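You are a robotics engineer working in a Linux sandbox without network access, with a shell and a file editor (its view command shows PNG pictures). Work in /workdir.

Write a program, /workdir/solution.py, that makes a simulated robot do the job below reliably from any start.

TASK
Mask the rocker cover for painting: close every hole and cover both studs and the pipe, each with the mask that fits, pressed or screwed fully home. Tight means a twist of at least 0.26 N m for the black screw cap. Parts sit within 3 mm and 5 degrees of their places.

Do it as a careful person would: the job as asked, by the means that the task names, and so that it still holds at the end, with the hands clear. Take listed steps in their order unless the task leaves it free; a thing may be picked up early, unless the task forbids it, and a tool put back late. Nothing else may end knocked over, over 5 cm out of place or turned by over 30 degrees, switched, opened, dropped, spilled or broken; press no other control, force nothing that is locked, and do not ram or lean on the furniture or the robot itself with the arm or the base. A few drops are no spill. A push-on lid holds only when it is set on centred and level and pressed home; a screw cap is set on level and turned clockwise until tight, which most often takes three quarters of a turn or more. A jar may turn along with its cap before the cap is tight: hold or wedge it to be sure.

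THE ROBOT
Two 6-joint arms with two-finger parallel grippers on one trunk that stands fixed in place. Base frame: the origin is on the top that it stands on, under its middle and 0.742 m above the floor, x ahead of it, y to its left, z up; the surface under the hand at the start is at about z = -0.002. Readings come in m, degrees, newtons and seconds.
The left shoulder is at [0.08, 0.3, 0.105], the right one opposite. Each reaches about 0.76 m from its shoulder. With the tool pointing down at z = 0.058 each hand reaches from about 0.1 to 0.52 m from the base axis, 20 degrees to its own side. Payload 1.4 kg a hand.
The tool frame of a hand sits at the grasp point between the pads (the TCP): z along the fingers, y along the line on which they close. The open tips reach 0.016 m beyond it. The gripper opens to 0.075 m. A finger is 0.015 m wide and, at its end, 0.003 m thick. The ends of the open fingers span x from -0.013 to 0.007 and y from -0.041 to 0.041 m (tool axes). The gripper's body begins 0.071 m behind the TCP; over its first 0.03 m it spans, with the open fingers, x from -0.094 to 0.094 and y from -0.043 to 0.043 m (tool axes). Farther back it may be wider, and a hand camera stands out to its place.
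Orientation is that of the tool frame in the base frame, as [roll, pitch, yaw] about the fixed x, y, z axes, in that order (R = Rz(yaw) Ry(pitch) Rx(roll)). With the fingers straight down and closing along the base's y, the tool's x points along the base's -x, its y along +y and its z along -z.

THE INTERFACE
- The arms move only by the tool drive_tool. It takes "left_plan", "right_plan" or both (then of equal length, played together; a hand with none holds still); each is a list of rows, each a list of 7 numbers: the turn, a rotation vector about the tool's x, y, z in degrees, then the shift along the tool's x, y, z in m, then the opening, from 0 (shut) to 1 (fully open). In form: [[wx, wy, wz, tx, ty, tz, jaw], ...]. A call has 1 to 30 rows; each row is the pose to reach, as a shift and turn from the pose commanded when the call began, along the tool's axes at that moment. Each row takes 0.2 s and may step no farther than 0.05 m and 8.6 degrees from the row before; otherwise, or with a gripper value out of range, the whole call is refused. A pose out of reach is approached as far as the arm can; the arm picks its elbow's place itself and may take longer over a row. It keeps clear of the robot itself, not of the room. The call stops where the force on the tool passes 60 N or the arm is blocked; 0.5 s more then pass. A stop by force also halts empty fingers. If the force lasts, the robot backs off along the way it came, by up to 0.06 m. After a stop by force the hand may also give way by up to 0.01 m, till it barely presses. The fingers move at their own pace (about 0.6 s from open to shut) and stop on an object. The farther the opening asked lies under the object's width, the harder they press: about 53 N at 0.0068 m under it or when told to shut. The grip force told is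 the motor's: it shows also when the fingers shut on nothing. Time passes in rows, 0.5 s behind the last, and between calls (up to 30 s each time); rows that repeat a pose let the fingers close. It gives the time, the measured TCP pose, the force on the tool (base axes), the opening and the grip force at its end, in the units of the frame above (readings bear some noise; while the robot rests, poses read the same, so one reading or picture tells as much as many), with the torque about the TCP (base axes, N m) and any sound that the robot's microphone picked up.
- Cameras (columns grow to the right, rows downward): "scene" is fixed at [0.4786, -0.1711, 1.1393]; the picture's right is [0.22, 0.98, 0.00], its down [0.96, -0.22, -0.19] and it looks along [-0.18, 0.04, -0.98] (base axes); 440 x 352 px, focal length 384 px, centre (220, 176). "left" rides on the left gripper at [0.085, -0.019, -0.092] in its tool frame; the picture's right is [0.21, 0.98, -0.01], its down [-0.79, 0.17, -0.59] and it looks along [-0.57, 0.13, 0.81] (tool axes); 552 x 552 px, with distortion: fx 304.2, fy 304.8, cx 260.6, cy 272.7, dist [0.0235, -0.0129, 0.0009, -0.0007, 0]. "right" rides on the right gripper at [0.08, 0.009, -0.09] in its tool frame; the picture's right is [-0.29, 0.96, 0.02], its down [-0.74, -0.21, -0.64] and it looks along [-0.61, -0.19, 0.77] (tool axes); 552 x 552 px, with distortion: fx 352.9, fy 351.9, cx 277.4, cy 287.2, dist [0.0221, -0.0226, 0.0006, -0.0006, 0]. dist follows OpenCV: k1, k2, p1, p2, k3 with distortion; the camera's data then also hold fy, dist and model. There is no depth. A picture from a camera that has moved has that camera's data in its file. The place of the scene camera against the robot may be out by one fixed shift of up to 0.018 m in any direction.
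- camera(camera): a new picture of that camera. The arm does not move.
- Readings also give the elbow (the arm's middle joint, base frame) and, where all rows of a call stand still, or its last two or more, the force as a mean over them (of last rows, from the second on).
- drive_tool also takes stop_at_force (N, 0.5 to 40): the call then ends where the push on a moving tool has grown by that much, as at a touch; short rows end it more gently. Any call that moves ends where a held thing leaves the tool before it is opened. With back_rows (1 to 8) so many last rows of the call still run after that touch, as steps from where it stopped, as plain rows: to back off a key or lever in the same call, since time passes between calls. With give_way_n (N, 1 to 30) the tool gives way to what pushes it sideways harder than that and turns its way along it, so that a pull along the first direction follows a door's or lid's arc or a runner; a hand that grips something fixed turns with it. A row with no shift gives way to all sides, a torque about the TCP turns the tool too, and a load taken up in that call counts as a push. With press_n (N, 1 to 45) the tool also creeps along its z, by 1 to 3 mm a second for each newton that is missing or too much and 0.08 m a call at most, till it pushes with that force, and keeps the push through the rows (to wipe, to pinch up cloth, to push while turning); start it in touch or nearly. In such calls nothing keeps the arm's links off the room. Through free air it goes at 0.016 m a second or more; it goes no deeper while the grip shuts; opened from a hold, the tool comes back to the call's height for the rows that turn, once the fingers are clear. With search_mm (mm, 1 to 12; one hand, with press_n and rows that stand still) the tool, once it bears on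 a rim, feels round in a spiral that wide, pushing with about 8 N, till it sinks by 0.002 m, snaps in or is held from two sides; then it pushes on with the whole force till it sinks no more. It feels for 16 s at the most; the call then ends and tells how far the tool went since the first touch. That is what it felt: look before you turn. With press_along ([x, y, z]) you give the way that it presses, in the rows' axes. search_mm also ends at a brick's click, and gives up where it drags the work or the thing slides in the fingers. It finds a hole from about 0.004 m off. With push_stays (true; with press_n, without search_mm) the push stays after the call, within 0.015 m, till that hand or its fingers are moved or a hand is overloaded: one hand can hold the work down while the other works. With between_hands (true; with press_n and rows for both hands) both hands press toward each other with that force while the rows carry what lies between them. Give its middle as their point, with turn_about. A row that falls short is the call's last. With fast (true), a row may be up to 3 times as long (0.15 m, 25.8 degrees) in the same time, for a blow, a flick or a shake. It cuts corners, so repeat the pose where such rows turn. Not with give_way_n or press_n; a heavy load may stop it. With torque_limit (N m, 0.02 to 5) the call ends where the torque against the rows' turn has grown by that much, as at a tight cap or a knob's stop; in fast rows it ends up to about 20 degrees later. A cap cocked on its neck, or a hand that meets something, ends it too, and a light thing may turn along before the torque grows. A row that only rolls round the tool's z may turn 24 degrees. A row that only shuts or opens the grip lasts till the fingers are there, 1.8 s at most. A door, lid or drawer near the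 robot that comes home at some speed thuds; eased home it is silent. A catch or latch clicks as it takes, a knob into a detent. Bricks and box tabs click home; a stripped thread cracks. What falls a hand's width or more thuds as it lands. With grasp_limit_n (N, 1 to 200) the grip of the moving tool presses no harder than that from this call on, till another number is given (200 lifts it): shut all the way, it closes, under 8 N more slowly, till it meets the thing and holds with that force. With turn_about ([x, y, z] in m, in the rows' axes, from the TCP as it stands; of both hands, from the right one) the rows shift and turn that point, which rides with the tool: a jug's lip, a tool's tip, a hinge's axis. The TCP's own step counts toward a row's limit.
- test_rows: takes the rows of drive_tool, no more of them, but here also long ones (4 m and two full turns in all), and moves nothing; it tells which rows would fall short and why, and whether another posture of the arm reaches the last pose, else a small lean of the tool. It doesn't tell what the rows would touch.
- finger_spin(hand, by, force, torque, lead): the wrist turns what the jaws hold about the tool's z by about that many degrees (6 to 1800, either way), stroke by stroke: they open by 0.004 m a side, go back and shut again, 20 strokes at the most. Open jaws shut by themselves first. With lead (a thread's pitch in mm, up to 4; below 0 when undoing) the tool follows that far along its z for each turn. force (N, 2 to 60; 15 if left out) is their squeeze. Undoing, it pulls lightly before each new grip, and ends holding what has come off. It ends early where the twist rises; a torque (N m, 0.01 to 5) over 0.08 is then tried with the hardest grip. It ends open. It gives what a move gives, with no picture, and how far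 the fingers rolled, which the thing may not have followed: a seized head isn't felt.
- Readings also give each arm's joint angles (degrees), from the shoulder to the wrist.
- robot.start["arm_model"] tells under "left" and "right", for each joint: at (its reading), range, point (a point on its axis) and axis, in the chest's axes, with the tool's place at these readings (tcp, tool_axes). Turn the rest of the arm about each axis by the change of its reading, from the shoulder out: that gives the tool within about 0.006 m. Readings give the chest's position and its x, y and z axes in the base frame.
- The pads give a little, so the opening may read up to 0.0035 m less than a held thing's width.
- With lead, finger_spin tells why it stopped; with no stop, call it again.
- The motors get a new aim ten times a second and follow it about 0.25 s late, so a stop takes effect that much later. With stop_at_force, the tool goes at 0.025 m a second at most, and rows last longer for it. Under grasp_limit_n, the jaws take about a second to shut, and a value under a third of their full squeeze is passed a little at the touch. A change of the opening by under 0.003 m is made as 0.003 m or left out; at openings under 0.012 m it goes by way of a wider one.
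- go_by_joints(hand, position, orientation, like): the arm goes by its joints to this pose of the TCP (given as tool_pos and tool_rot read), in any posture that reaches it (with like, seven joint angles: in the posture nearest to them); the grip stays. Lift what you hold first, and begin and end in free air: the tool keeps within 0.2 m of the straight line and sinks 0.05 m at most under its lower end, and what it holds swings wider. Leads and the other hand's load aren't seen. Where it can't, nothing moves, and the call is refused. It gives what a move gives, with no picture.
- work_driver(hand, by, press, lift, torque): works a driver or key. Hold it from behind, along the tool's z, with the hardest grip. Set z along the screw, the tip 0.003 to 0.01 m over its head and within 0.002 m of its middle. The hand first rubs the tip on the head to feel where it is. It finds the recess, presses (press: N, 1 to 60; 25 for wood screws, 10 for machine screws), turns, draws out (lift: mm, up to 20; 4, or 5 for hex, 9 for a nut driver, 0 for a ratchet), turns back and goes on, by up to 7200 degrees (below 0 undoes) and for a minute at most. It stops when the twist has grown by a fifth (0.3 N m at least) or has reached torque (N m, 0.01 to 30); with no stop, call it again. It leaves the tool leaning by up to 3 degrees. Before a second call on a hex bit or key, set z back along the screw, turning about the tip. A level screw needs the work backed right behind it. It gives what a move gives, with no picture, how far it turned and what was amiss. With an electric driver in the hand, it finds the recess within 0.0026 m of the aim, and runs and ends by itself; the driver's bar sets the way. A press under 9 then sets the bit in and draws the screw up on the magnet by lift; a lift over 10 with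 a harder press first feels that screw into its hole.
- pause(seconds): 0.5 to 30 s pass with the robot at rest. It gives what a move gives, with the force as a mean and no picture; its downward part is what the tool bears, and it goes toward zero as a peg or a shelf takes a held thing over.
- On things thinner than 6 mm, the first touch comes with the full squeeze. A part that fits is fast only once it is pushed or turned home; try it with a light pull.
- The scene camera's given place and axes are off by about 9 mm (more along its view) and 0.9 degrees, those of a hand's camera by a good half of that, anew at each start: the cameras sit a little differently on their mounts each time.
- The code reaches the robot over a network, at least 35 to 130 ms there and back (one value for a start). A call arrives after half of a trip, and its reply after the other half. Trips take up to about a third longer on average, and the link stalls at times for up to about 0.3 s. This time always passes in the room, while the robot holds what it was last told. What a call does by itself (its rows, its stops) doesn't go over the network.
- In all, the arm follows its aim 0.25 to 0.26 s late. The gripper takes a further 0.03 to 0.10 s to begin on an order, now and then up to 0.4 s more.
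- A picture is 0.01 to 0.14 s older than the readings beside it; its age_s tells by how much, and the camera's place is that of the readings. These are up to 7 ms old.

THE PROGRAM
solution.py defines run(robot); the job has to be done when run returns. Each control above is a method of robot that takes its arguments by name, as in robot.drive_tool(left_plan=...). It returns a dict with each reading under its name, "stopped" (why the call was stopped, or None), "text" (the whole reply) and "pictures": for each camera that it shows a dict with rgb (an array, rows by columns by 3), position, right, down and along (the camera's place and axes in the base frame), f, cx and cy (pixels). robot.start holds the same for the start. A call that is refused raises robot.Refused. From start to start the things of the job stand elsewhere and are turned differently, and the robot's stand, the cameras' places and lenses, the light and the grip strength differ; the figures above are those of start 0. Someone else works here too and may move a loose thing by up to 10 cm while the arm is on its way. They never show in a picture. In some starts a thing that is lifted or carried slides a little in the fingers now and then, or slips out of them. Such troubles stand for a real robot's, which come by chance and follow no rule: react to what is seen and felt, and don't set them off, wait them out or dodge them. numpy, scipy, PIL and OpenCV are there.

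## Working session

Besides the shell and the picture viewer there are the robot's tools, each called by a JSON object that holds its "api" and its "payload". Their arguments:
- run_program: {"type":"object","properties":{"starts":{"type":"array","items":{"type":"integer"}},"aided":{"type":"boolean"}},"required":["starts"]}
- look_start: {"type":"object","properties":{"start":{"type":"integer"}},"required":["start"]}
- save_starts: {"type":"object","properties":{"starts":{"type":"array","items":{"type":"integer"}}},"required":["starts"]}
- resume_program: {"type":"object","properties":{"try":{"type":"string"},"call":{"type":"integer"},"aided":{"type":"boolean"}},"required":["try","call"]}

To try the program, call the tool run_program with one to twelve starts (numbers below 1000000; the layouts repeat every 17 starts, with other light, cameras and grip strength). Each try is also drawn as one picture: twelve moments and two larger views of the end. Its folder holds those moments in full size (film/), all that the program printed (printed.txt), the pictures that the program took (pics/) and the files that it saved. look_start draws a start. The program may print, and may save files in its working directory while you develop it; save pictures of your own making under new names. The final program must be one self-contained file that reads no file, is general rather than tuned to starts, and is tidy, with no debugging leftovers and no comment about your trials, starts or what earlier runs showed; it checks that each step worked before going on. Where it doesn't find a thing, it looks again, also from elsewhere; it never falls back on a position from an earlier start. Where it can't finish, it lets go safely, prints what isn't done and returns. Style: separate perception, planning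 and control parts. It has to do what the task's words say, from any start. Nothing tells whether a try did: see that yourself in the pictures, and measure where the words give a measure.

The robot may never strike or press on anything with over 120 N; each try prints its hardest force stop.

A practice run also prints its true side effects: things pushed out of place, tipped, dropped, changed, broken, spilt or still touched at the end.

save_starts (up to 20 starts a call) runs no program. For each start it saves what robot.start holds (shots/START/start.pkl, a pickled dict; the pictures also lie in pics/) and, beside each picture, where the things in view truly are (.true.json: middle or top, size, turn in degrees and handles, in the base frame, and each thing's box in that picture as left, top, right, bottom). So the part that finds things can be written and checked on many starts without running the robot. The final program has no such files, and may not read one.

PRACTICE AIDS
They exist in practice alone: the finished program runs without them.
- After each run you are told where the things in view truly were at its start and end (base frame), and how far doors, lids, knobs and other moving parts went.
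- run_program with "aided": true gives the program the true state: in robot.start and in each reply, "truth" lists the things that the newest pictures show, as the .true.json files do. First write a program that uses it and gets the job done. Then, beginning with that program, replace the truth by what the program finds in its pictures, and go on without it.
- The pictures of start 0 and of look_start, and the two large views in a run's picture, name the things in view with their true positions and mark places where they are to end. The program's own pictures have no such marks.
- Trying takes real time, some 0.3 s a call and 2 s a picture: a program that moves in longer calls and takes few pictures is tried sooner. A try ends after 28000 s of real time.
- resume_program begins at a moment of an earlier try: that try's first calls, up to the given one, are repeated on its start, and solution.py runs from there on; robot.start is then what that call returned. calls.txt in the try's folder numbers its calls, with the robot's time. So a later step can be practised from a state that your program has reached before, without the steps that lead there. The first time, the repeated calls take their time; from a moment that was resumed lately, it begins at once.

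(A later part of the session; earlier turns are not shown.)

```bash
cd /workdir && cat src/00_geometry.py src/05_dev.py src/10_models.py
```

```text
"""Mask a rocker cover for painting with two soft six-joint arms.

Lengths are in metres and angles in radians. Poses are 4 x 4 matrices. The world frame lies
close to the robot's base frame, but is level and has z = 0 on the bench.
"""
import itertools
from dataclasses import dataclass, field, replace

import cv2
import numpy as np
from scipy.spatial.transform import Rotation

MM = 0.001
DEG = np.pi / 180
UP = np.array([0.0, 0.0, 1.0])
HANDS = ("left", "right")


# ======================================================================================
# Geometry
# ======================================================================================

def shift(x=0.0, y=0.0, z=0.0):
    """Translation; the arguments may be arrays."""
    pose = np.tile(np.eye(4), np.broadcast(x, y, z).shape + (1, 1))
    pose[..., 0, 3], pose[..., 1, 3], pose[..., 2, 3] = x, y, z
    return pose


def turn(axis, angle):
    """Rotation about "x", "y" or "z"; the angle may be an array."""
    i, j = {"x": (1, 2), "y": (2, 0), "z": (0, 1)}[axis]
    pose = np.tile(np.eye(4), np.shape(angle) + (1, 1))
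    pose[..., i, i] = pose[..., j, j] = np.cos(angle)
    pose[..., j, i], pose[..., i, j] = np.sin(angle), -np.sin(angle)
    return pose


def to_pose(twist):
    """Pose from a shift and a rotation vector."""
    twist = np.array(twist, float)
    pose = shift(*np.moveaxis(twist[..., :3], -1, 0))
    rotation = Rotation.from_rotvec(twist[..., 3:].reshape(-1, 3)).as_matrix()
    pose[..., :3, :3] = rotation.reshape(twist.shape[:-1] + (3, 3))
    return pose


def to_twist(pose):
    """Shift and rotation vector of a pose."""
    rotation = Rotation.from_matrix(pose[..., :3, :3].reshape(-1, 3, 3)).as_rotvec()
    return np.concatenate([pose[..., :3, 3], rotation.reshape(pose.shape[:-2] + (3,))], -1)


def inverse(pose):
    return np.linalg.inv(pose)


def apply(pose, points):
    """Points (n x 3) moved by one pose or by each of several."""
    return points @ np.swapaxes(pose[..., :3, :3], -1, -2) + pose[..., None, :3, 3]


def turned_about(pose, point, rotation):
    """The pose after a turn, given as a rotation vector, about a point."""
    return shift(*point) @ to_pose(np.r_[0, 0, 0, rotation]) @ shift(*-point) @ pose


def norm(vectors):
    return np.linalg.norm(vectors, axis=-1)


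def unit(vectors):
    return vectors / np.maximum(norm(vectors), 1e-12)[..., None]


def angle_between(a, b):
    return np.arccos(np.clip(np.sum(unit(a) * unit(b), -1), -1, 1))


def circle(radius, count):
    angles = np.arange(count) * 2 * np.pi / count
    return radius * np.c_[np.cos(angles), np.sin(angles)]


def block(pose, half_x, half_y, top, rounding=0.0):
    """An obstacle that stands on the bench."""
    return pose[0, 3], pose[1, 3], pose[0, 0], pose[1, 0], half_x, half_y, top, rounding


def column(point, radius, top):
    return block(shift(*point[:2]), radius, radius, top, radius)


def block_distances(blocks, points):
    """Distances (... x blocks) beside and above each block."""
    x, y, cos, sin, half_x, half_y, top, rounding = np.array(blocks, np.float32).T
    points = points.astype(np.float32)
    dx, dy = points[..., :1] - x, points[..., 1:2] - y
    a, b = np.abs(cos * dx + sin * dy) + (rounding - half_x), np.abs(cos * dy - sin * dx) + (rounding - half_y)
    return corner_distance(a, b) - rounding, points[..., 2:3] - top


def corner_distance(a, b):
    return np.where((a > 0) & (b > 0), np.sqrt(a * a + b * b), np.maximum(a, b))


def free_distance(blocks, points):
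    """Distance of points from the blocks and the bench."""
    return np.minimum(corner_distance(*block_distances(blocks, points)).min(-1), points[..., 2])


def in_sight(blocks, eyes, target, margin):
    """Whether nothing comes within `margin` of the lines from the eyes to near the target."""
    line = target + unit(eyes - target)[:, None] * np.arange(15 * MM, 0.15, 10 * MM)[:, None]
    return corner_distance(*block_distances(blocks, line)).min((1, 2)) > margin


def moved_balls(poses, balls):
    centres = apply(poses, balls[:, :3])
    return np.concatenate([centres, np.broadcast_to(balls[:, 3:], centres.shape[:-1] + (1,))], -1)


def ball_gaps(first, second):
    """Least gap between two sets of balls."""
    a, b = first[..., :3], second[..., :3]
    squares = (a * a).sum(-1)[..., None] + (b * b).sum(-1)[..., None, :] - 2 * a @ np.swapaxes(b, -1, -2)
    return (np.sqrt(np.abs(squares)) - first[..., 3:] - second[..., None, :, 3]).min((-1, -2))


# ======================================================================================
# The arms' nominal kinematics
# ======================================================================================

SHOULDER_OFFSET, UPPER_ARM, FOREARM, WRIST = 0.02, 0.264, 0.25224, 0.074
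FOREARM_BEND = -13.76 * DEG
TCP_OFFSET = np.array([0.044, 0.0, 0.1663])
JOINT_LOW = np.array([-146, -88, 2, -88, -88, -118]) * DEG
JOINT_HIGH = np.array([146, 118, 175, 88, 88, 118]) * DEG
JOINT_STIFFNESS = np.array([80.0, 80.0, 80.0, 10.0, 10.0, 10.0])
FULL_OPENING = 0.075


def link_frames(q):
    """Frames of shoulder, elbow, wrist pitch, wrist centre and tool, from the arm's root."""
    q = np.moveaxis(q, -1, 0)
    shoulder = turn("z", q[0]) @ shift(SHOULDER_OFFSET) @ turn("y", q[1])
    elbow = shoulder @ shift(z=UPPER_ARM) @ turn("y", q[2] + FOREARM_BEND)
    pitch = elbow @ shift(z=FOREARM) @ turn("y", q[3] - FOREARM_BEND)
    wrist = pitch @ shift(z=WRIST) @ turn("x", q[4])
    return shoulder, elbow, pitch, wrist, wrist @ turn("z", q[5]) @ shift(*TCP_OFFSET)


def forward(q):
    return link_frames(q)[-1]


def solve_joints(tool):
    """Joint angles that give these tool poses; NaN where the arm is too short."""
    wrist = tool[..., :3, 3] - tool[..., :3, :3] @ TCP_OFFSET
    yaw = np.arctan2(wrist[..., 1], wrist[..., 0])
    local = turn("z", -yaw) @ tool
    pitch = np.arctan2(local[..., 0, 2], local[..., 2, 2]) % (2 * np.pi)
    swing = -np.arcsin(np.clip(local[..., 1, 2], -1, 1))
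    roll = np.arctan2(local[..., 1, 0], local[..., 1, 1])
    out = norm(wrist[..., :2]) - SHOULDER_OFFSET - WRIST * np.sin(pitch)
    up = wrist[..., 2] - WRIST * np.cos(pitch)
    cosine = (out ** 2 + up ** 2 - UPPER_ARM ** 2 - FOREARM ** 2) / (2 * UPPER_ARM * FOREARM)
    bend = np.arccos(np.where(np.abs(cosine) < 1, cosine, np.nan))
    lift = np.arctan2(out, up) - np.arctan2(FOREARM * np.sin(bend), UPPER_ARM + FOREARM * np.cos(bend))
    elbow = bend - FOREARM_BEND
    return np.stack([yaw, lift, elbow, pitch - lift - elbow, swing, roll], -1)


def joint_room(q):
    """Angle left to the nearest joint limit or to a stretched elbow; negative if out of reach."""
    room = np.minimum(q - JOINT_LOW, JOINT_HIGH - q).min(-1)
    return np.nan_to_num(np.minimum(room, (q[..., 2] + FOREARM_BEND - 15 * DEG) / 2), nan=-1.0)


def jacobian(q, point=np.zeros(3)):
    """Motion of a point of the tool, and the tool's turn, for each joint, in the root's axes."""
    shoulder, elbow, pitch, wrist, tool = link_frames(q)
    tip = apply(tool, point[None])[0]
    axes = np.array([UP, shoulder[:3, 1], elbow[:3, 1], pitch[:3, 1], wrist[:3, 0], wrist[:3, 2]])
    origins = np.array([np.zeros(3)] + [frame[:3, 3] for frame in (shoulder, elbow, pitch, wrist, wrist)])
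    return np.vstack([np.cross(axes, tip - origins).T, axes.T])


def gravity_torques(q):
    """Rough torque of the arm's own weight about each joint, in N m."""
    pitch = q[..., 1:4].sum(-1)
    wrist = (0.95 + 0.5 * np.cos(q[..., 4])) * np.sin(pitch)
    elbow = wrist + 4.7 * np.sin(q[..., 1] + q[..., 2] + FOREARM_BEND)
    shoulder = elbow + 7.6 * np.sin(q[..., 1])
    swing = 0.5 * np.cos(pitch) * np.sin(q[..., 4])
    return np.stack([0 * pitch, shoulder, elbow, wrist, swing, 0 * pitch], -1)


def trace(*items): TRACE[0](*items)  # DEV
TRACE = [print]  # DEV
# ======================================================================================
# Models of the things and of the robot (figures in millimetres at nominal size)
# ======================================================================================

def lathe(*rings, x=0.0, count=24):
    """Corners of a convex round solid, from (radius, height) pairs."""
    return MM * np.vstack([np.c_[circle(r, count) + [x, 0], np.full(count, z)] for r, z in rings])


def bar(length, width, low, high, bevel):
    """Corners of a block with bevelled edges."""
    x, y = length / 2, width / 2
    corners = [(x - bevel, y - bevel, high)]
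    corners += [(x - a, y - b, z) for z in (low, high - bevel) for a, b in ((bevel, 0), (0, bevel))]
    return MM * np.vstack([np.array(corners) * [a, b, 1] for a in (-1, 1) for b in (-1, 1)])


# Dark openings as x, y, height above the bench and radius.
COVER_HOLES = MM * np.array(
    [(x, 0, 56, 11.7) for x in (-120, -40, 40, 120)]
    + [(-80, 39, 65, 13.7), (70, 40, 53.3, 8.8), (94, 40, 53.3, 2.7), (150, 40, 77, 4.8)]
    + [(x, y, 53, 3.9) for x in (-140, 140) for y in (-81, 81)])
BOARD_HOLES = MM * np.array([(-48, 57, 22, 11.7), (8, 57, 22, 11.7), (-48, 0, 22, 3.9), (-4, 0, 22, 3.9),
                             (-11, -54, 22, 13.7), (-27, -54, 22, 8.8)])
BRASS = ((150, 40, 66), (-214, 0, 9), (214, 0, 9))


@dataclass(frozen=True)
class Hold:
    """A place to grip a mask: its middle, and the width across it for each closing direction."""
    middle: np.ndarray
    widths: tuple
    from_top: bool


@dataclass(frozen=True, eq=False)
class Kind:
    """A kind of mask. Its frame has the origin at the leading end and z toward the handle."""
    name: str
    colour: str
    plug: list
    head: list
    holds: tuple
    depth: float
    is_round: bool = True
    is_keyed: bool = False
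    is_screwed: bool = False

    @property
    def solids(self):
        return self.plug + self.head

    @property
    def points(self):
        return np.vstack(self.solids)

    @property
    def height(self):
        return self.points[:, 2].max()

    @property
    def middle(self):
        return UP * self.height / 2

    @property
    def radius(self):
        return norm(self.points - self.middle).max()

    @property
    def balls(self):
        return np.array([(*self.middle, self.radius)])

    @property
    def area(self):
        """Rough area of its outline from a slanting view."""
        slanted = apply(turn("x", 45 * DEG), self.points)[:, :2].astype(np.float32)
        return 0.9 * cv2.contourArea(cv2.convexHull(slanted))

    def scaled(self, scale):
        holds = tuple(Hold(hold.middle * scale, tuple((spin, width * scale) for spin, width in hold.widths),
                           hold.from_top) for hold in self.holds)
        plug, head = ([solid * scale for solid in solids] for solids in (self.plug, self.head))
        return replace(self, plug=plug, head=head, holds=holds, depth=self.depth * scale)


def round_hold(height, width, from_top, x=0.0):
    return Hold(MM * np.array([x, 0, height]), tuple((a * DEG, width * MM) for a in range(0, 360, 10)), from_top)


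def bar_hold(height, length, width):
    widths = tuple((a * DEG, (length if a % 180 else width) * MM) for a in range(0, 360, 90))
    return Hold(MM * height * UP, widths, True)


def sensor_plate(low, high):
    return np.vstack([lathe((radius, low), (radius, high), x=end * (26 - radius)) + [0, side * (14 - radius) * MM, 0]
                      for end, radius in ((-1, 7), (1, 12.4)) for side in (-1, 1)])


KINDS = (
    Kind("green stud cap", "green", [], [lathe((6.5, 0), (6.5, 20), (4.5, 22))],
         (round_hold(16, 13, True), round_hold(3, 13, False)), 18 * MM),
    Kind("red pipe cap", "warm", [], [lathe((10.5, 0), (10.5, 25), (8.5, 27))],
         (round_hold(19, 21, True), round_hold(5, 21, False)), 21 * MM),
    Kind("orange sensor mask", "warm", [lathe((7.5, 0), (9, 13), x=-12)], [sensor_plate(13, 16), bar(30, 12, 16, 32, 1.5)],
         (bar_hold(25, 30, 12), round_hold(5, 16, False, x=-12)), 13 * MM, is_round=False, is_keyed=True),
    Kind("black screw cap", "black", [lathe((13, 0), (13, 10))], [lathe((21, 10), (21, 15), count=12), bar(38, 11, 15, 31, 1.5)],
         (bar_hold(24, 38, 11), round_hold(2, 26, False)), 10 * MM, is_round=False, is_screwed=True),
    Kind("blue bung", "blue", [lathe((9, 0), (12, 16))], [lathe((16, 16), (16, 19)), lathe((7.5, 19), (7.5, 34), (6.5, 35))],
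         (round_hold(27.5, 15, True), round_hold(7.5, 22, False)), 16 * MM),
    Kind("yellow bung", "yellow", [lathe((2.8, 0), (4, 14))], [lathe((8.5, 14), (8.5, 17)), lathe((6, 17), (6, 32), (5, 33))],
         (round_hold(25.5, 12, True), round_hold(6, 7.5, False)), 14 * MM),
)

# For each of these kinds, the mouths of its seats on the cover.
SEATS = (
    [(-80, -42, 73.5), (80, -42, 73.5)],
    [(150, 40, 77)],
    [(82, 40, 53.3)],
    [(-80, 39, 65)],
    [(x, 0, 56) for x in (-120, -40, 40, 120)],
    [(x, y, 53) for x in (-140, 140) for y in (-81, 81)],
)

ARM_ROOTS = {"left": shift(0.06, 0.3, 0.105), "right": shift(0.06, -0.3, 0.105)}
INWARD = {"left": -1.0, "right": 1.0}
FINGER_APEX = MM * np.array([5.0, 1.6, 16.0])
PAD_MIDDLE = MM * np.array([1.0, 0.0, 10.0])

# Sections of a finger: z, lowest x, highest x and thickness.
FINGER_SECTIONS = MM * np.array([(16, -3, 6, 3), (0, -19, 7, 6), (-22, -43, 7, 11), (-50, -90, 7, 27)])


def stand_blocks(bases):
    """The arms' base plates and feet, and the trunk between them."""
    trunk = np.mean([base[:3, 3] for base in bases], 0) - [0.065, 0, 0]
    return ([block(base, 0.04, 0.105, 0.02) for base in bases] + [column(base[:3, 3], 0.05, 0.11) for base in bases]
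            + [column(trunk, 0.052, 0.07), column(trunk, 0.03, 1.0)])


def gripper_solids(opening):
    """Convex solids of the fingers and the gripper's body in the tool frame."""
    rings = [np.array([(x, y, z) for x in (low, high) for y in (opening / 2, opening / 2 + thickness)])
             for z, low, high, thickness in FINGER_SECTIONS]
    body = MM * np.array(list(itertools.product((-94, 9), (-60, 60), (-85, -50))))
    return [np.vstack(pair) * [1, side, 1] for pair in zip(rings, rings[1:]) for side in (-1, 1)] + [body]


def hand_balls(opening, eye):
    """Balls (x, y, z, radius) that fill the hand, in the tool frame; `eye` is its camera's place."""
    balls = []
    for z in MM * np.array([14.5, 10, 5, -1, -8, -16, -25, -35, -45]):
        low, high, thickness = (np.interp(-z, -FINGER_SECTIONS[:, 0], column) for column in FINGER_SECTIONS.T[1:])
        radius = thickness / 2
        for x in np.linspace(low + radius, high - radius, 2 if z > 0 else 3):
            balls += [(x, side * (opening / 2 + radius), z, radius) for side in (-1, 1)]
    balls += [MM * np.array([x, y, -68, 23]) for x in (-80, -44, -8) for y in (-32, 0, 32)]
    balls += [MM * np.array(ball) for ball in ((-44, 0, -110, 38), (-44, 0, -160, 44), (10, 0, -100, 18), (45, 0, -100, 18))]
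    return np.array(balls + [(*(eye + [8 * MM, 0, -8 * MM]), 30 * MM)])
```

```bash
cd /workdir && cat src/20_views.py src/25_masks.py
```

```text
# ======================================================================================
# Perception: pictures, holes and calibration
# ======================================================================================

def reported_pose(picture):
    u, _, v = np.linalg.svd(np.c_[picture["right"], picture["down"], picture["along"]])
    pose = shift(*picture["position"])
    pose[:3, :3] = u @ v
    return pose


def sample(image, pixels):
    """Image values at a grid of pixel positions."""
    return cv2.remap(image, pixels.astype(np.float32), None, cv2.INTER_CUBIC, borderMode=cv2.BORDER_REPLICATE)


class View:
    """A picture with its lens and its camera's pose in the world."""

    def __init__(self, picture):
        self.rgb = np.ascontiguousarray(picture["rgb"], np.uint8)
        self.size = np.array(self.rgb.shape[1::-1])
        self.focal = np.array([picture["f"], picture.get("fy", picture["f"])], float)
        self.centre = np.array([picture["cx"], picture["cy"]]) - 0.5
        self.distortion = np.array(picture.get("dist", np.zeros(5)), float)
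        self.pose = reported_pose(picture)
        self.hidden = np.zeros(self.rgb.shape[:2], np.uint8)
        self.slack = 1.5 * MM
        self.grey = np.array([0.05, 0.05, 9.0])

    @property
    def eye(self):
        return self.pose[:3, 3]

    def to_pixels(self, local):
        """Pixels of points given in the camera's frame."""
        depth = np.maximum(local[..., 2], 1e-3)
        x, y = local[..., 0] / depth, local[..., 1] / depth
        k1, k2, p1, p2, k3 = self.distortion
        r = np.minimum(x * x + y * y, 2.0)
        gain = 1 + r * (k1 + r * (k2 + r * k3)) + 2 * np.clip(p1 * y + p2 * x, -0.01, 0.01)
        return np.stack([x * gain + p2 * r, y * gain + p1 * r], -1) * self.focal + self.centre

    def project(self, points):
        return self.to_pixels((points - self.eye) @ self.pose[:3, :3])

    def to_local(self, pixels):
        """Lines of sight in the camera's frame, with a depth of one."""
        flat = ((pixels - self.centre) / self.focal).reshape(-1, 1, 2)
        flat = cv2.undistortPoints(flat, np.eye(3), self.distortion).reshape(pixels.shape)
        return np.concatenate([flat, np.ones(pixels.shape[:-1] + (1,))], -1)

    def rays(self, pixels):
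        return unit(self.to_local(pixels)) @ self.pose[:3, :3].T

    def on_level(self, pixels, height):
        """Where the pixels' lines of sight pass a height."""
        rays = self.rays(pixels)
        return self.eye + rays * ((height - self.eye[2]) / np.minimum(rays[..., 2], -1e-3))[..., None]

    def distances_from(self, point):
        """For each pixel, how far its line of sight passes from a point."""
        grid = np.stack(np.meshgrid(*(np.linspace(1.5, size - 2.5, size // 4) for size in self.size)), -1)
        coarse = norm(self.eye + self.rays(grid) * norm(point - self.eye) - point)
        return cv2.resize(coarse.astype(np.float32), tuple(self.size.tolist()))

    def hide(self, solids, border):
        """Mark the pixels behind these convex solids as telling nothing."""
        for solid in solids:
            hull = cv2.convexHull(np.clip(self.project(solid), -5000, 5000).round().astype(np.int32))
            cv2.fillConvexPoly(self.hidden, hull, 1)
            cv2.polylines(self.hidden, [hull], True, 1, 2 * border + 1)

    def shows(self, pixels, border=2):
        inside = ((pixels >= border) & (pixels <= self.size - 1 - border)).all(-1)
        index = np.clip(pixels.round(), 0, self.size - 1).astype(int)
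        return inside & (self.hidden[index[..., 1], index[..., 0]] == 0)


def ellipse_points(ellipse, count=32):
    """Points round an OpenCV ellipse and their outward normals."""
    centre, axes, angle = ellipse
    ring, rotation = circle(0.5, count), turn("z", angle * DEG)[:2, :2].T
    return ring * axes @ rotation + centre, unit(ring * axes[::-1] @ rotation)


def ellipse_misfit(ellipse, points):
    centre, axes, angle = ellipse
    local = (points - centre) @ turn("z", angle * DEG)[:2, :2] * 2 / axes
    return np.std((norm(local) - 1) * norm(local) / (norm(local * 2 / axes) + 1e-9))


def peak_places(values):
    """Place of each row's maximum, to a fraction of a step."""
    rows, best = np.arange(len(values)), np.clip(values.argmax(1), 1, values.shape[1] - 2)
    before, at, after = (values[rows, best + step] for step in (-1, 0, 1))
    return best + 0.5 * np.clip((before - after) / np.minimum(before - 2 * at + after, -1e-6), -2, 2)


def trace_rim(grey, ellipse):
    """Quality, ellipse and rim pixels of the dark hole near an ellipse; None if there is none."""
    steps = np.arange(-3, 3.1, 0.5)
    for _ in range(2):
        points, normals = ellipse_points(ellipse)
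        profiles = sample(grey, points[:, None] + normals[:, None] * steps[:, None])
        rise = profiles[:, 2:] - profiles[:, :-2]
        rim = points + normals * (steps[1] + 0.5 * peak_places(rise))[:, None]
        ellipse = cv2.fitEllipse(rim.astype(np.float32))
        if not ellipse[1][0] > 1.5:
            return None
    misfit = ellipse_misfit(ellipse, rim)
    inner, outer = np.median(sample(grey, np.array([0.4 * rim + 0.6 * rim.mean(0), rim + 2 * normals])), 1)
    if misfit < 0.25 + 0.004 * ellipse[1][1] and np.percentile(rise.max(1), 10) > 2 and inner < 0.6 * outer:
        return np.median(rise.max(1)) / (misfit + 0.15), ellipse, rim
    return None


def find_rims(view):
    """Rim pixels (holes x 32 x 2) of all that looks like a dark round hole."""
    grey = cv2.GaussianBlur(view.rgb.astype(np.float32).mean(2), (0, 0), 0.7)
    found = []
    for level in np.geomspace(12, 170, 11):
        for contour in cv2.findContours((grey < level).astype(np.uint8), cv2.RETR_LIST, cv2.CHAIN_APPROX_NONE)[0]:
            if 8 <= len(contour) <= 450 and cv2.contourArea(contour, True) <= 0:
                centre, (short, long), angle = ellipse = cv2.fitEllipse(contour)
                if 1.5 < short and long < 3.5 * short and ellipse_misfit(ellipse, contour[:, 0]) < 0.3 + 0.03 * short:
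                    found.append(trace_rim(grey, (centre, (short + 1, long + 1), angle)))
    kept = []
    for _, (centre, (short, _), _), rim in sorted(filter(None, found), key=lambda hole: -hole[0]):
        apart = all(norm(other.mean(0) - centre) > 0.4 * max(short, width) for width, other in kept)
        if apart and view.shows(rim).all():
            kept.append((short, rim))
    return np.array([rim for _, rim in kept]).reshape(-1, 32, 2)


def rims_on_levels(view, rims, holes):
    """Centres (rims x holes x 3) of the rims at each hole's height, and whether their sizes suit."""
    points = view.on_level(rims[:, None], holes[None, :, 2, None])
    middle = points.mean(2)
    flat = (points - middle[:, :, None])[..., :2]
    moments = np.swapaxes(flat, 2, 3) @ flat + 1e-12 * np.eye(2)
    offset = np.linalg.solve(moments, np.swapaxes(flat, 2, 3) @ (norm(flat) ** 2 / 2)[..., None])[..., 0]
    radii = norm(flat - offset[:, :, None])
    middle[..., :2] += offset
    pixel = norm(middle - view.eye) / view.focal[0]
    suits = np.abs(radii.mean(2) - holes[:, 3]) < 0.2 * holes[:, 3] + 0.3 * pixel
    return middle, suits & (radii.std(2) < 0.1 * holes[:, 3] + 0.2 * pixel) & (pixel < 10 * MM)


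def match_pattern(view, rims, holes, gate, stretch):
    """Placings of a hole pattern, best first: pose, and for each hole its rim's index or -1."""
    if len(rims) < 2:
        return []
    centres, suits = rims_on_levels(view, rims, holes)
    rim_of, hole_of = np.nonzero(suits)
    seen, model = centres[suits][:, :2] @ [1, 1j], holes[hole_of, :2] @ [1, 1j]
    placings = {}
    for a, b in itertools.combinations(range(len(seen)), 2):
        if abs(model[b] - model[a]) < 30 * MM:
            continue
        factor = (seen[b] - seen[a]) / (model[b] - model[a])
        if abs(abs(factor) - 1) > stretch:
            continue
        misses = np.abs(seen[a] + factor * (model - model[a]) - seen) / gate
        near = misses < 1
        yaw = np.angle(np.vdot(model[near] - model[near].mean(), seen[near]))
        origin = seen[near].mean() - np.exp(1j * yaw) * model[near].mean()
        pairing = np.full(len(holes), -1)
        pairing[hole_of[near]] = rim_of[near]
        score = np.sum(1 - 0.5 * misses[near] ** 2)
        if score > placings.get(tuple(pairing), [0])[0]:
            placings[tuple(pairing)] = score, shift(origin.real, origin.imag) @ turn("z", yaw), pairing
    return [placing[1:] for placing in sorted(placings.values(), key=lambda placing: -placing[0])]


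def minimise(residuals, start, rounds):
    """Gauss-Newton with soft outlier weights; `residuals` takes a batch of parameter vectors."""
    values, probes = np.array(start, float), 1e-4 * np.eye(len(start) + 1, len(start), -1)
    for _ in range(rounds):
        batch = residuals(values + probes)
        weights = (1 + (batch[0] / 3) ** 2) ** -0.25
        slopes = (batch[1:] - batch[0]) / 1e-4 * weights
        values -= np.linalg.solve(slopes @ slopes.T, slopes @ (batch[0] * weights))
    return values


def hole_misses(cameras, points, sights):
    """Differences between the holes as predicted and as seen, on the plane at unit depth."""
    local = (points - cameras[..., None, :3, 3]) @ cameras[..., :3, :3]
    misses = np.nan_to_num(local[..., :2] / local[..., 2:] - sights)
    return misses.reshape(misses.shape[:-2] + (-1,))


def sight_holes(view, rims, holes, pairing, spread):
    """Correct the view's pose, known to `spread`, by the holes (in the world) that it shows.

    Returns their lines of sight, with NaN for the holes that are not seen."""
    given, rows = view.pose, np.arange(len(holes))
    correction = np.zeros(6)
    for gate in (4.0, 2.0, 1.5):
        centres = rims_on_levels(view, rims, holes)[0][pairing, rows]
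        local = apply(inverse(view.pose), centres)
        sights = np.where(pairing[:, None] < 0, np.nan, local[:, :2] / local[:, 2:])

        def residuals(batch):
            misses = hole_misses(given @ to_pose(batch * spread), holes[:, :3], sights)
            return np.c_[misses * view.focal[0] / PIXEL_NOISE, batch]

        correction = minimise(residuals, correction, 4)
        view.pose = given @ to_pose(correction * spread)
        centres, suits = rims_on_levels(view, rims, holes)
        misses = np.where(suits, norm(view.project(centres) - view.project(holes[:, :3])), np.inf)
        pairing = np.where(misses.min(0) < gate, misses.argmin(0), -1)
    return np.where(pairing[:, None] < 0, np.nan, sights)


def pose_spread(millimetres, degrees):
    return np.repeat([millimetres * MM, degrees * DEG], 3)


PIXEL_NOISE = 0.3


class ArmModel:
    """Where tool and camera truly are at given joint readings.

    The errors, in units of their spread, are those of the root's pose, the joints' zeros,
    their sag under gravity, their backlash and the camera's mount."""

    USUAL = np.r_[np.zeros(12), np.array([0, 0.05, 0.3, 0.6, 0.6, 0]) * DEG, np.zeros(12)]
    SPREAD = np.r_[np.full(3, 15 * MM), np.array([0.7, 1, 2]) * DEG, np.array([0.5, 1, 1, 3, 2, 2.5]) * DEG,
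                   np.array([1, 0.05, 0.2, 0.5, 0.5, 1]) * DEG, np.full(6, 0.15 * DEG), pose_spread(5, 0.8)]

    def __init__(self, root, mount):
        self.root, self.given_mount = root, mount
        self.errors = np.zeros(len(self.SPREAD))

    def split(self, errors):
        values = self.USUAL + self.SPREAD * (self.errors if errors is None else errors)
        return np.split(values, 5, -1)

    def base(self, errors=None):
        return self.root @ to_pose(self.split(errors)[0])

    def mount(self, errors=None):
        return self.given_mount @ to_pose(self.split(errors)[4])

    def true_joints(self, q, lead=0.0, errors=None):
        """`lead` is how far the commanded angles lie beyond the readings."""
        _, zeros, sag, backlash, _ = self.split(errors)
        return q + zeros + sag * gravity_torques(q) + backlash * np.tanh(lead / 0.003)

    def tool(self, q, lead=0.0, errors=None):
        return self.base(errors) @ forward(self.true_joints(q, lead, errors))

    def joints(self, tool, lead=0.0):
        """Joint readings at which the tool truly has these poses."""
        q = true = solve_joints(inverse(self.base()) @ tool)
        for _ in range(3):
            q = q + true - self.true_joints(q, lead)
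        return q


class Calibration:
    """Fits both arms' errors, and the size of the things, to all views of the cover's holes."""

    VIEW_SPREAD = pose_spread(0.3, 0.08)
    SCALE_SPREAD = 0.03

    def __init__(self, models, cover, scale):
        self.models, self.cover, self.scale = models, cover, scale
        self.records = {hand: [] for hand in models}
        self.fingertips = {}

    @property
    def holes(self):
        return np.c_[apply(self.cover, COVER_HOLES[:, :3] * self.scale), COVER_HOLES[:, 3] * self.scale]

    def add_view(self, hand, q, lead, view, sights):
        twists = np.r_[np.zeros((1, 6)), np.diag(self.VIEW_SPREAD)]
        misses = hole_misses(view.pose @ to_pose(twists), self.holes[:, :3], sights)
        slopes = misses[1:] - misses[0]
        covariance = slopes.T @ slopes + np.eye(sights.size) * (PIXEL_NOISE / view.focal[0]) ** 2
        self.records[hand].append((q, lead, sights, inverse(np.linalg.cholesky(covariance))))

    def arm_residuals(self, hand, errors, scales):
        model, parts = self.models[hand], [errors]
        if self.records[hand]:
            q, lead, sights, whiten = map(np.array, zip(*self.records[hand]))
            cameras = model.tool(q, lead, errors[:, None]) @ model.mount(errors[:, None])
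            points = apply(self.cover, COVER_HOLES[:, :3] * scales[:, None, None, None])
            parts.append((whiten @ hole_misses(cameras, points, sights)[..., None]).reshape(len(errors), -1))
        if hand in self.fingertips:
            parts.append(hole_misses(model.mount(errors), *self.fingertips[hand]) / 0.003)
        return np.hstack(parts)

    def fit_all(self):
        def residuals(batch):
            scales = self.scale + self.SCALE_SPREAD * batch[:, 0]
            arms = zip(HANDS, np.split(batch[:, 1:], 2, 1))
            return np.hstack([batch[:, :1]] + [self.arm_residuals(hand, errors, scales) for hand, errors in arms])

        values = minimise(residuals, np.concatenate([[0]] + [self.models[hand].errors for hand in HANDS]), 8)
        self.scale += self.SCALE_SPREAD * values[0]
        for hand, errors in zip(HANDS, np.split(values[1:], 2)):
            self.models[hand].errors = errors

    def fit_arm(self, hand):
        model = self.models[hand]
        model.errors = minimise(lambda batch: self.arm_residuals(hand, batch, np.array([self.scale])), model.errors, 3)


def find_fingertips(views, expected):
    """Pixels of the two fingertips, from views in which only the background differs."""
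    grey = np.percentile([view.rgb.mean(2) / np.median(view.rgb[:150].mean(2)) for view in views], 60, axis=0)
    dark = cv2.GaussianBlur(grey, (0, 0), 0.7) < 0.68
    labels = cv2.connectedComponents(dark.astype(np.uint8))[1]
    pixels = np.argwhere(dark & (np.bincount(labels.ravel())[labels] > 3000))[:, ::-1].astype(float)
    tips = []
    for tip, behind in expected:
        near = pixels[norm(pixels - tip) < 70]
        if len(near) < 50:
            return None
        reach = near @ unit(tip - behind)
        tips.append(near[reach > reach.max() - 1.5].mean(0))
    return np.array(tips)


# ======================================================================================
# Perception: the masks
# ======================================================================================

def colour_values(view):
    """Redness, yellowness and brightness of each pixel; shade hardly changes the first two."""
    logs = np.log(cv2.GaussianBlur(view.rgb.astype(np.float32), (0, 0), 0.8) + 25)
    return np.dstack([logs[..., 0] - logs[..., 1], logs[..., 1] - logs[..., 2], logs[..., 1]])


def tint(values, colour, grey):
    """How far colours lie inside (positive) or outside those of a mask; `grey` is the cover's."""
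    red, yellow, light = np.moveaxis(values, -1, 0)
    if colour == "yellow":
        return np.minimum(yellow - 0.5, 2 * (0.45 - red))
    if colour == "warm":
        return red - 0.42
    if colour == "green":
        return np.minimum(0.2 * yellow - red - 0.13, 2 * yellow - 0.1)
    if colour == "blue":
        return np.minimum(-red - yellow - 0.4, -3 * yellow - 0.3)
    warmth = red + yellow - float(grey[0] + grey[1])
    return np.minimum(0.25 - 2 * np.abs(warmth + 0.03), float(grey[2]) - light - 0.3)


def main_blob(marked, weights):
    """The connected part of the marked pixels that weighs most."""
    marked = cv2.morphologyEx(marked.astype(np.uint8), cv2.MORPH_OPEN, np.ones((3, 3)))
    labels = cv2.connectedComponents(marked)[1]
    return labels == 1 + np.bincount(labels.ravel(), weights.ravel(), 2)[1:].argmax()


class Patch:
    """What one view shows of a mask that lies within `reach` of a point."""

    def __init__(self, view, kind, point, reach):
        self.view, self.slack = view, view.slack
        self.pixel_size = norm(point - view.eye) / view.focal[0]
        self.colours = cv2.GaussianBlur(np.sqrt(view.rgb + np.float32(10)), (0, 0), 0.7)
        shown, away = view.hidden == 0, view.distances_from(point)
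        near, weights = shown & (away < 1.2 * kind.radius + reach), np.exp(-(away / (kind.radius + reach)) ** 2)
        strength, level, contrast = tint(colour_values(view), kind.colour, view.grey), 0.0, 0.3
        self.blob = main_blob(near & (strength > level), weights)
        for _ in range(3):
            gap = cv2.distanceTransform((~self.blob).astype(np.uint8), cv2.DIST_L2, 3)
            around = shown & (gap > 3) & (gap < 12) & (strength < level)
            if around.any():
                outer = np.percentile(strength[around], 70)
                contrast = np.percentile(strength[self.blob], 80) - outer
                level = outer + 0.4 * contrast
                self.blob = main_blob(near & (strength > level), weights)
        self.likeness = np.clip(0.5 + (strength - level) / (0.5 * contrast), 0, 1).astype(np.float32)
        self.pixels = np.argwhere(self.blob)[:, ::-1].astype(float)
        self.is_seen = len(self.pixels) > 0.15 * (kind.radius / self.pixel_size) ** 2

    def edges(self, pixels, normals, reach):
        """Where the mask's outline crosses these normals, and how sure each crossing is."""
        steps = np.arange(-reach - 2, reach + 2.1, 0.5)
        lines = pixels[:, None] + normals[:, None] * steps[:, None]
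        colours, likeness = sample(self.colours, lines), np.clip(sample(self.likeness, lines), 0, 1)
        shown = self.view.shows(lines)
        fall = (likeness[:, :-8] - likeness[:, 8:]) * shown[:, :-8] * shown[:, 8:]
        change = norm(colours[:, 5:-3] - colours[:, 3:-5])
        merit = np.clip(fall / 0.7, 0, 1) ** 2 * change * (1 - 0.5 * (steps[4:-4] / reach) ** 2)
        places = peak_places(merit)
        sureness = np.clip(2 * fall[np.arange(len(fall)), merit.argmax(1)] - 0.4, 0, 1) * self.view.shows(pixels)
        return pixels + normals * (steps[4] + 0.5 * places)[:, None], sureness

    def overlap(self, solids, pose, offset):
        """Share of agreement between the mask as drawn at this pose and as seen."""
        drawn = np.zeros_like(self.view.hidden)
        for solid in solids:
            corners = np.clip(self.view.project(apply(pose, solid)) + offset, -5000, 5000)
            cv2.fillConvexPoly(drawn, cv2.convexHull((8 * corners).round().astype(np.int32)), 1, shift=3)
        drawn = (drawn > 0) & (self.view.hidden == 0)
        return np.sum(self.likeness[drawn] > 0.4) / max(np.sum(drawn | self.blob), 1)


def outline(view, solids, pose):
    """Points of the solids that lie on their common outline, with their pixels and normals."""
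    hulls = []
    for solid in solids:
        pixels = view.project(apply(pose, solid))
        order = cv2.convexHull(pixels.astype(np.float32), returnPoints=False)[:, 0]
        ring = np.c_[solid, pixels][np.r_[order, order[0]]]
        hulls.append((ring, unit(np.diff(ring[:, 3:], axis=0))[:, ::-1] * [1, -1]))
    pieces = []
    for ring, normals in hulls:
        run = np.r_[0, np.cumsum(norm(np.diff(ring[:, 3:], axis=0)))]
        places = np.arange(0, run[-1], max(2.0, run[-1] / 200))
        piece = np.c_[np.transpose([np.interp(places, run, values) for values in ring.T]),
                      normals[np.searchsorted(run, places, "right") - 1]]
        for other, sides in hulls:
            if other is not ring:
                piece = piece[((piece[:, None, 3:5] - other[:-1, 3:]) * sides).sum(2).max(1) > 1]
        pieces.append(piece)
    return np.split(np.vstack(pieces), [3, 5], 1)


def fit_pose(solids, patches, pose, prior):
    """Fit the solids' outline to the patches. `prior` gives further residuals for a batch of poses.

    Each view may be out sideways by its slack. Returns the pose and its overlap with the patches."""
    centre = shift(*np.vstack(solids).mean(0))
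    offsets, stride = np.zeros((len(patches), 2)), pose_spread(4, 15)
    for reach in (12, 10, 8, 6, 4, 3, 3, 3):
        pairs = []
        for patch, offset in zip(patches, offsets):
            points, pixels, normals = outline(patch.view, solids, pose)
            if len(points) < 5:
                return pose, 0.0
            pairs.append((points, normals, *patch.edges(pixels + offset, normals, reach)))

        def moved(batch):
            return pose @ centre @ to_pose(batch[..., :6] * stride) @ inverse(centre)

        def residuals(batch):
            poses, shifted = moved(batch), offsets + batch[:, 6:].reshape(len(batch), -1, 2)
            parts = [batch[:, :6], prior(poses)]
            for n, (patch, (points, normals, edges, sureness)) in enumerate(zip(patches, pairs)):
                misses = ((patch.view.project(apply(poses, points)) + shifted[:, n, None] - edges) * normals).sum(2)
                parts.append(misses * sureness / EDGE_NOISE / np.sqrt(1 + (3 * misses[0] / reach) ** 2))
                parts.append(shifted[:, n] * patch.pixel_size / patch.slack)
            return np.hstack(parts)

        step = minimise(residuals, np.zeros(6 + offsets.size), 2)
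        pose, offsets = moved(step), offsets + step[6:].reshape(-1, 2)
    return pose, np.mean([patch.overlap(solids, pose, offset) for patch, offset in zip(patches, offsets)])


EDGE_NOISE = 1.5


def likely_turns(kind, patches, point, count=6):
    """Unlike attitudes in which the mask's convex outline matches the patches best."""
    tilts = [(azimuth, tilt) for tilt in np.arange(0, 181, 15) * DEG
             for azimuth in np.linspace(0, 2 * np.pi, 1 + int(23 * np.sin(tilt)), endpoint=False)]
    azimuth, tilt = np.transpose(tilts)[..., None]
    spins = np.arange(0, 360, 360 if kind.is_round else 20) * DEG
    turns = (turn("z", azimuth) @ turn("y", tilt) @ turn("z", spins - azimuth)).reshape(-1, 4, 4)
    ring, misfit = circle(1, 16), np.zeros(len(turns))
    for patch in patches:
        rays = patch.view.rays(cv2.convexHull(patch.pixels.astype(np.float32))[:, 0].astype(float))
        across = ring @ np.linalg.svd(rays.mean(0)[None])[2][1:]
        seen = (rays @ across.T).max(0) * norm(point - patch.view.eye)
        excess = ((across @ turns[:, :3, :3]).astype(np.float32) @ kind.points.T.astype(np.float32)).max(2) - seen
        excess -= excess @ ring @ ring.T * 2 / len(ring)
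        misfit += excess.var(1) + 0.3 * excess.mean(1) ** 2
    chosen = [turns[misfit[:len(spins)].argmin()]]
    for _ in range(count):
        alike = angle_between(turns[:, :3, 2], chosen[-1][:3, 2]) < 25 * DEG
        misfit[alike & (kind.is_round | (angle_between(turns[:, :3, 0], chosen[-1][:3, 0]) < 45 * DEG))] = np.inf
        chosen.append(turns[misfit.argmin()])
    return chosen


def fit_resting(kind, patches, floor, turns=None):
    """Pose and overlap of a mask that rests on a surface at this height."""
    patch = patches[-1]
    middle = patch.pixels.mean(0)
    if turns is None:
        turns = likely_turns(kind, patches, patch.view.on_level(middle, floor + 12 * MM))

    def prior(poses):
        return (apply(poses, kind.points)[..., 2:].min(1) - floor) / (2.5 * MM)

    fits = []
    for attitude in turns:
        pose = attitude @ shift(*-kind.middle)
        pose = shift(*patch.view.on_level(middle, floor - apply(pose, kind.points)[:, 2].min())) @ pose
        fits.append(fit_pose(kind.solids, patches, pose, prior))
    return max(fits, key=lambda fit: fit[1] + 0.02 * (fit[0][2, 2] > 0.8))


def near_to(expected, frame, spread):
    """Prior that keeps a pose near the expected one; `spread` is in the axes of `frame`."""
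    return lambda poses: to_twist(inverse(frame) @ poses @ inverse(expected) @ frame) / spread
```

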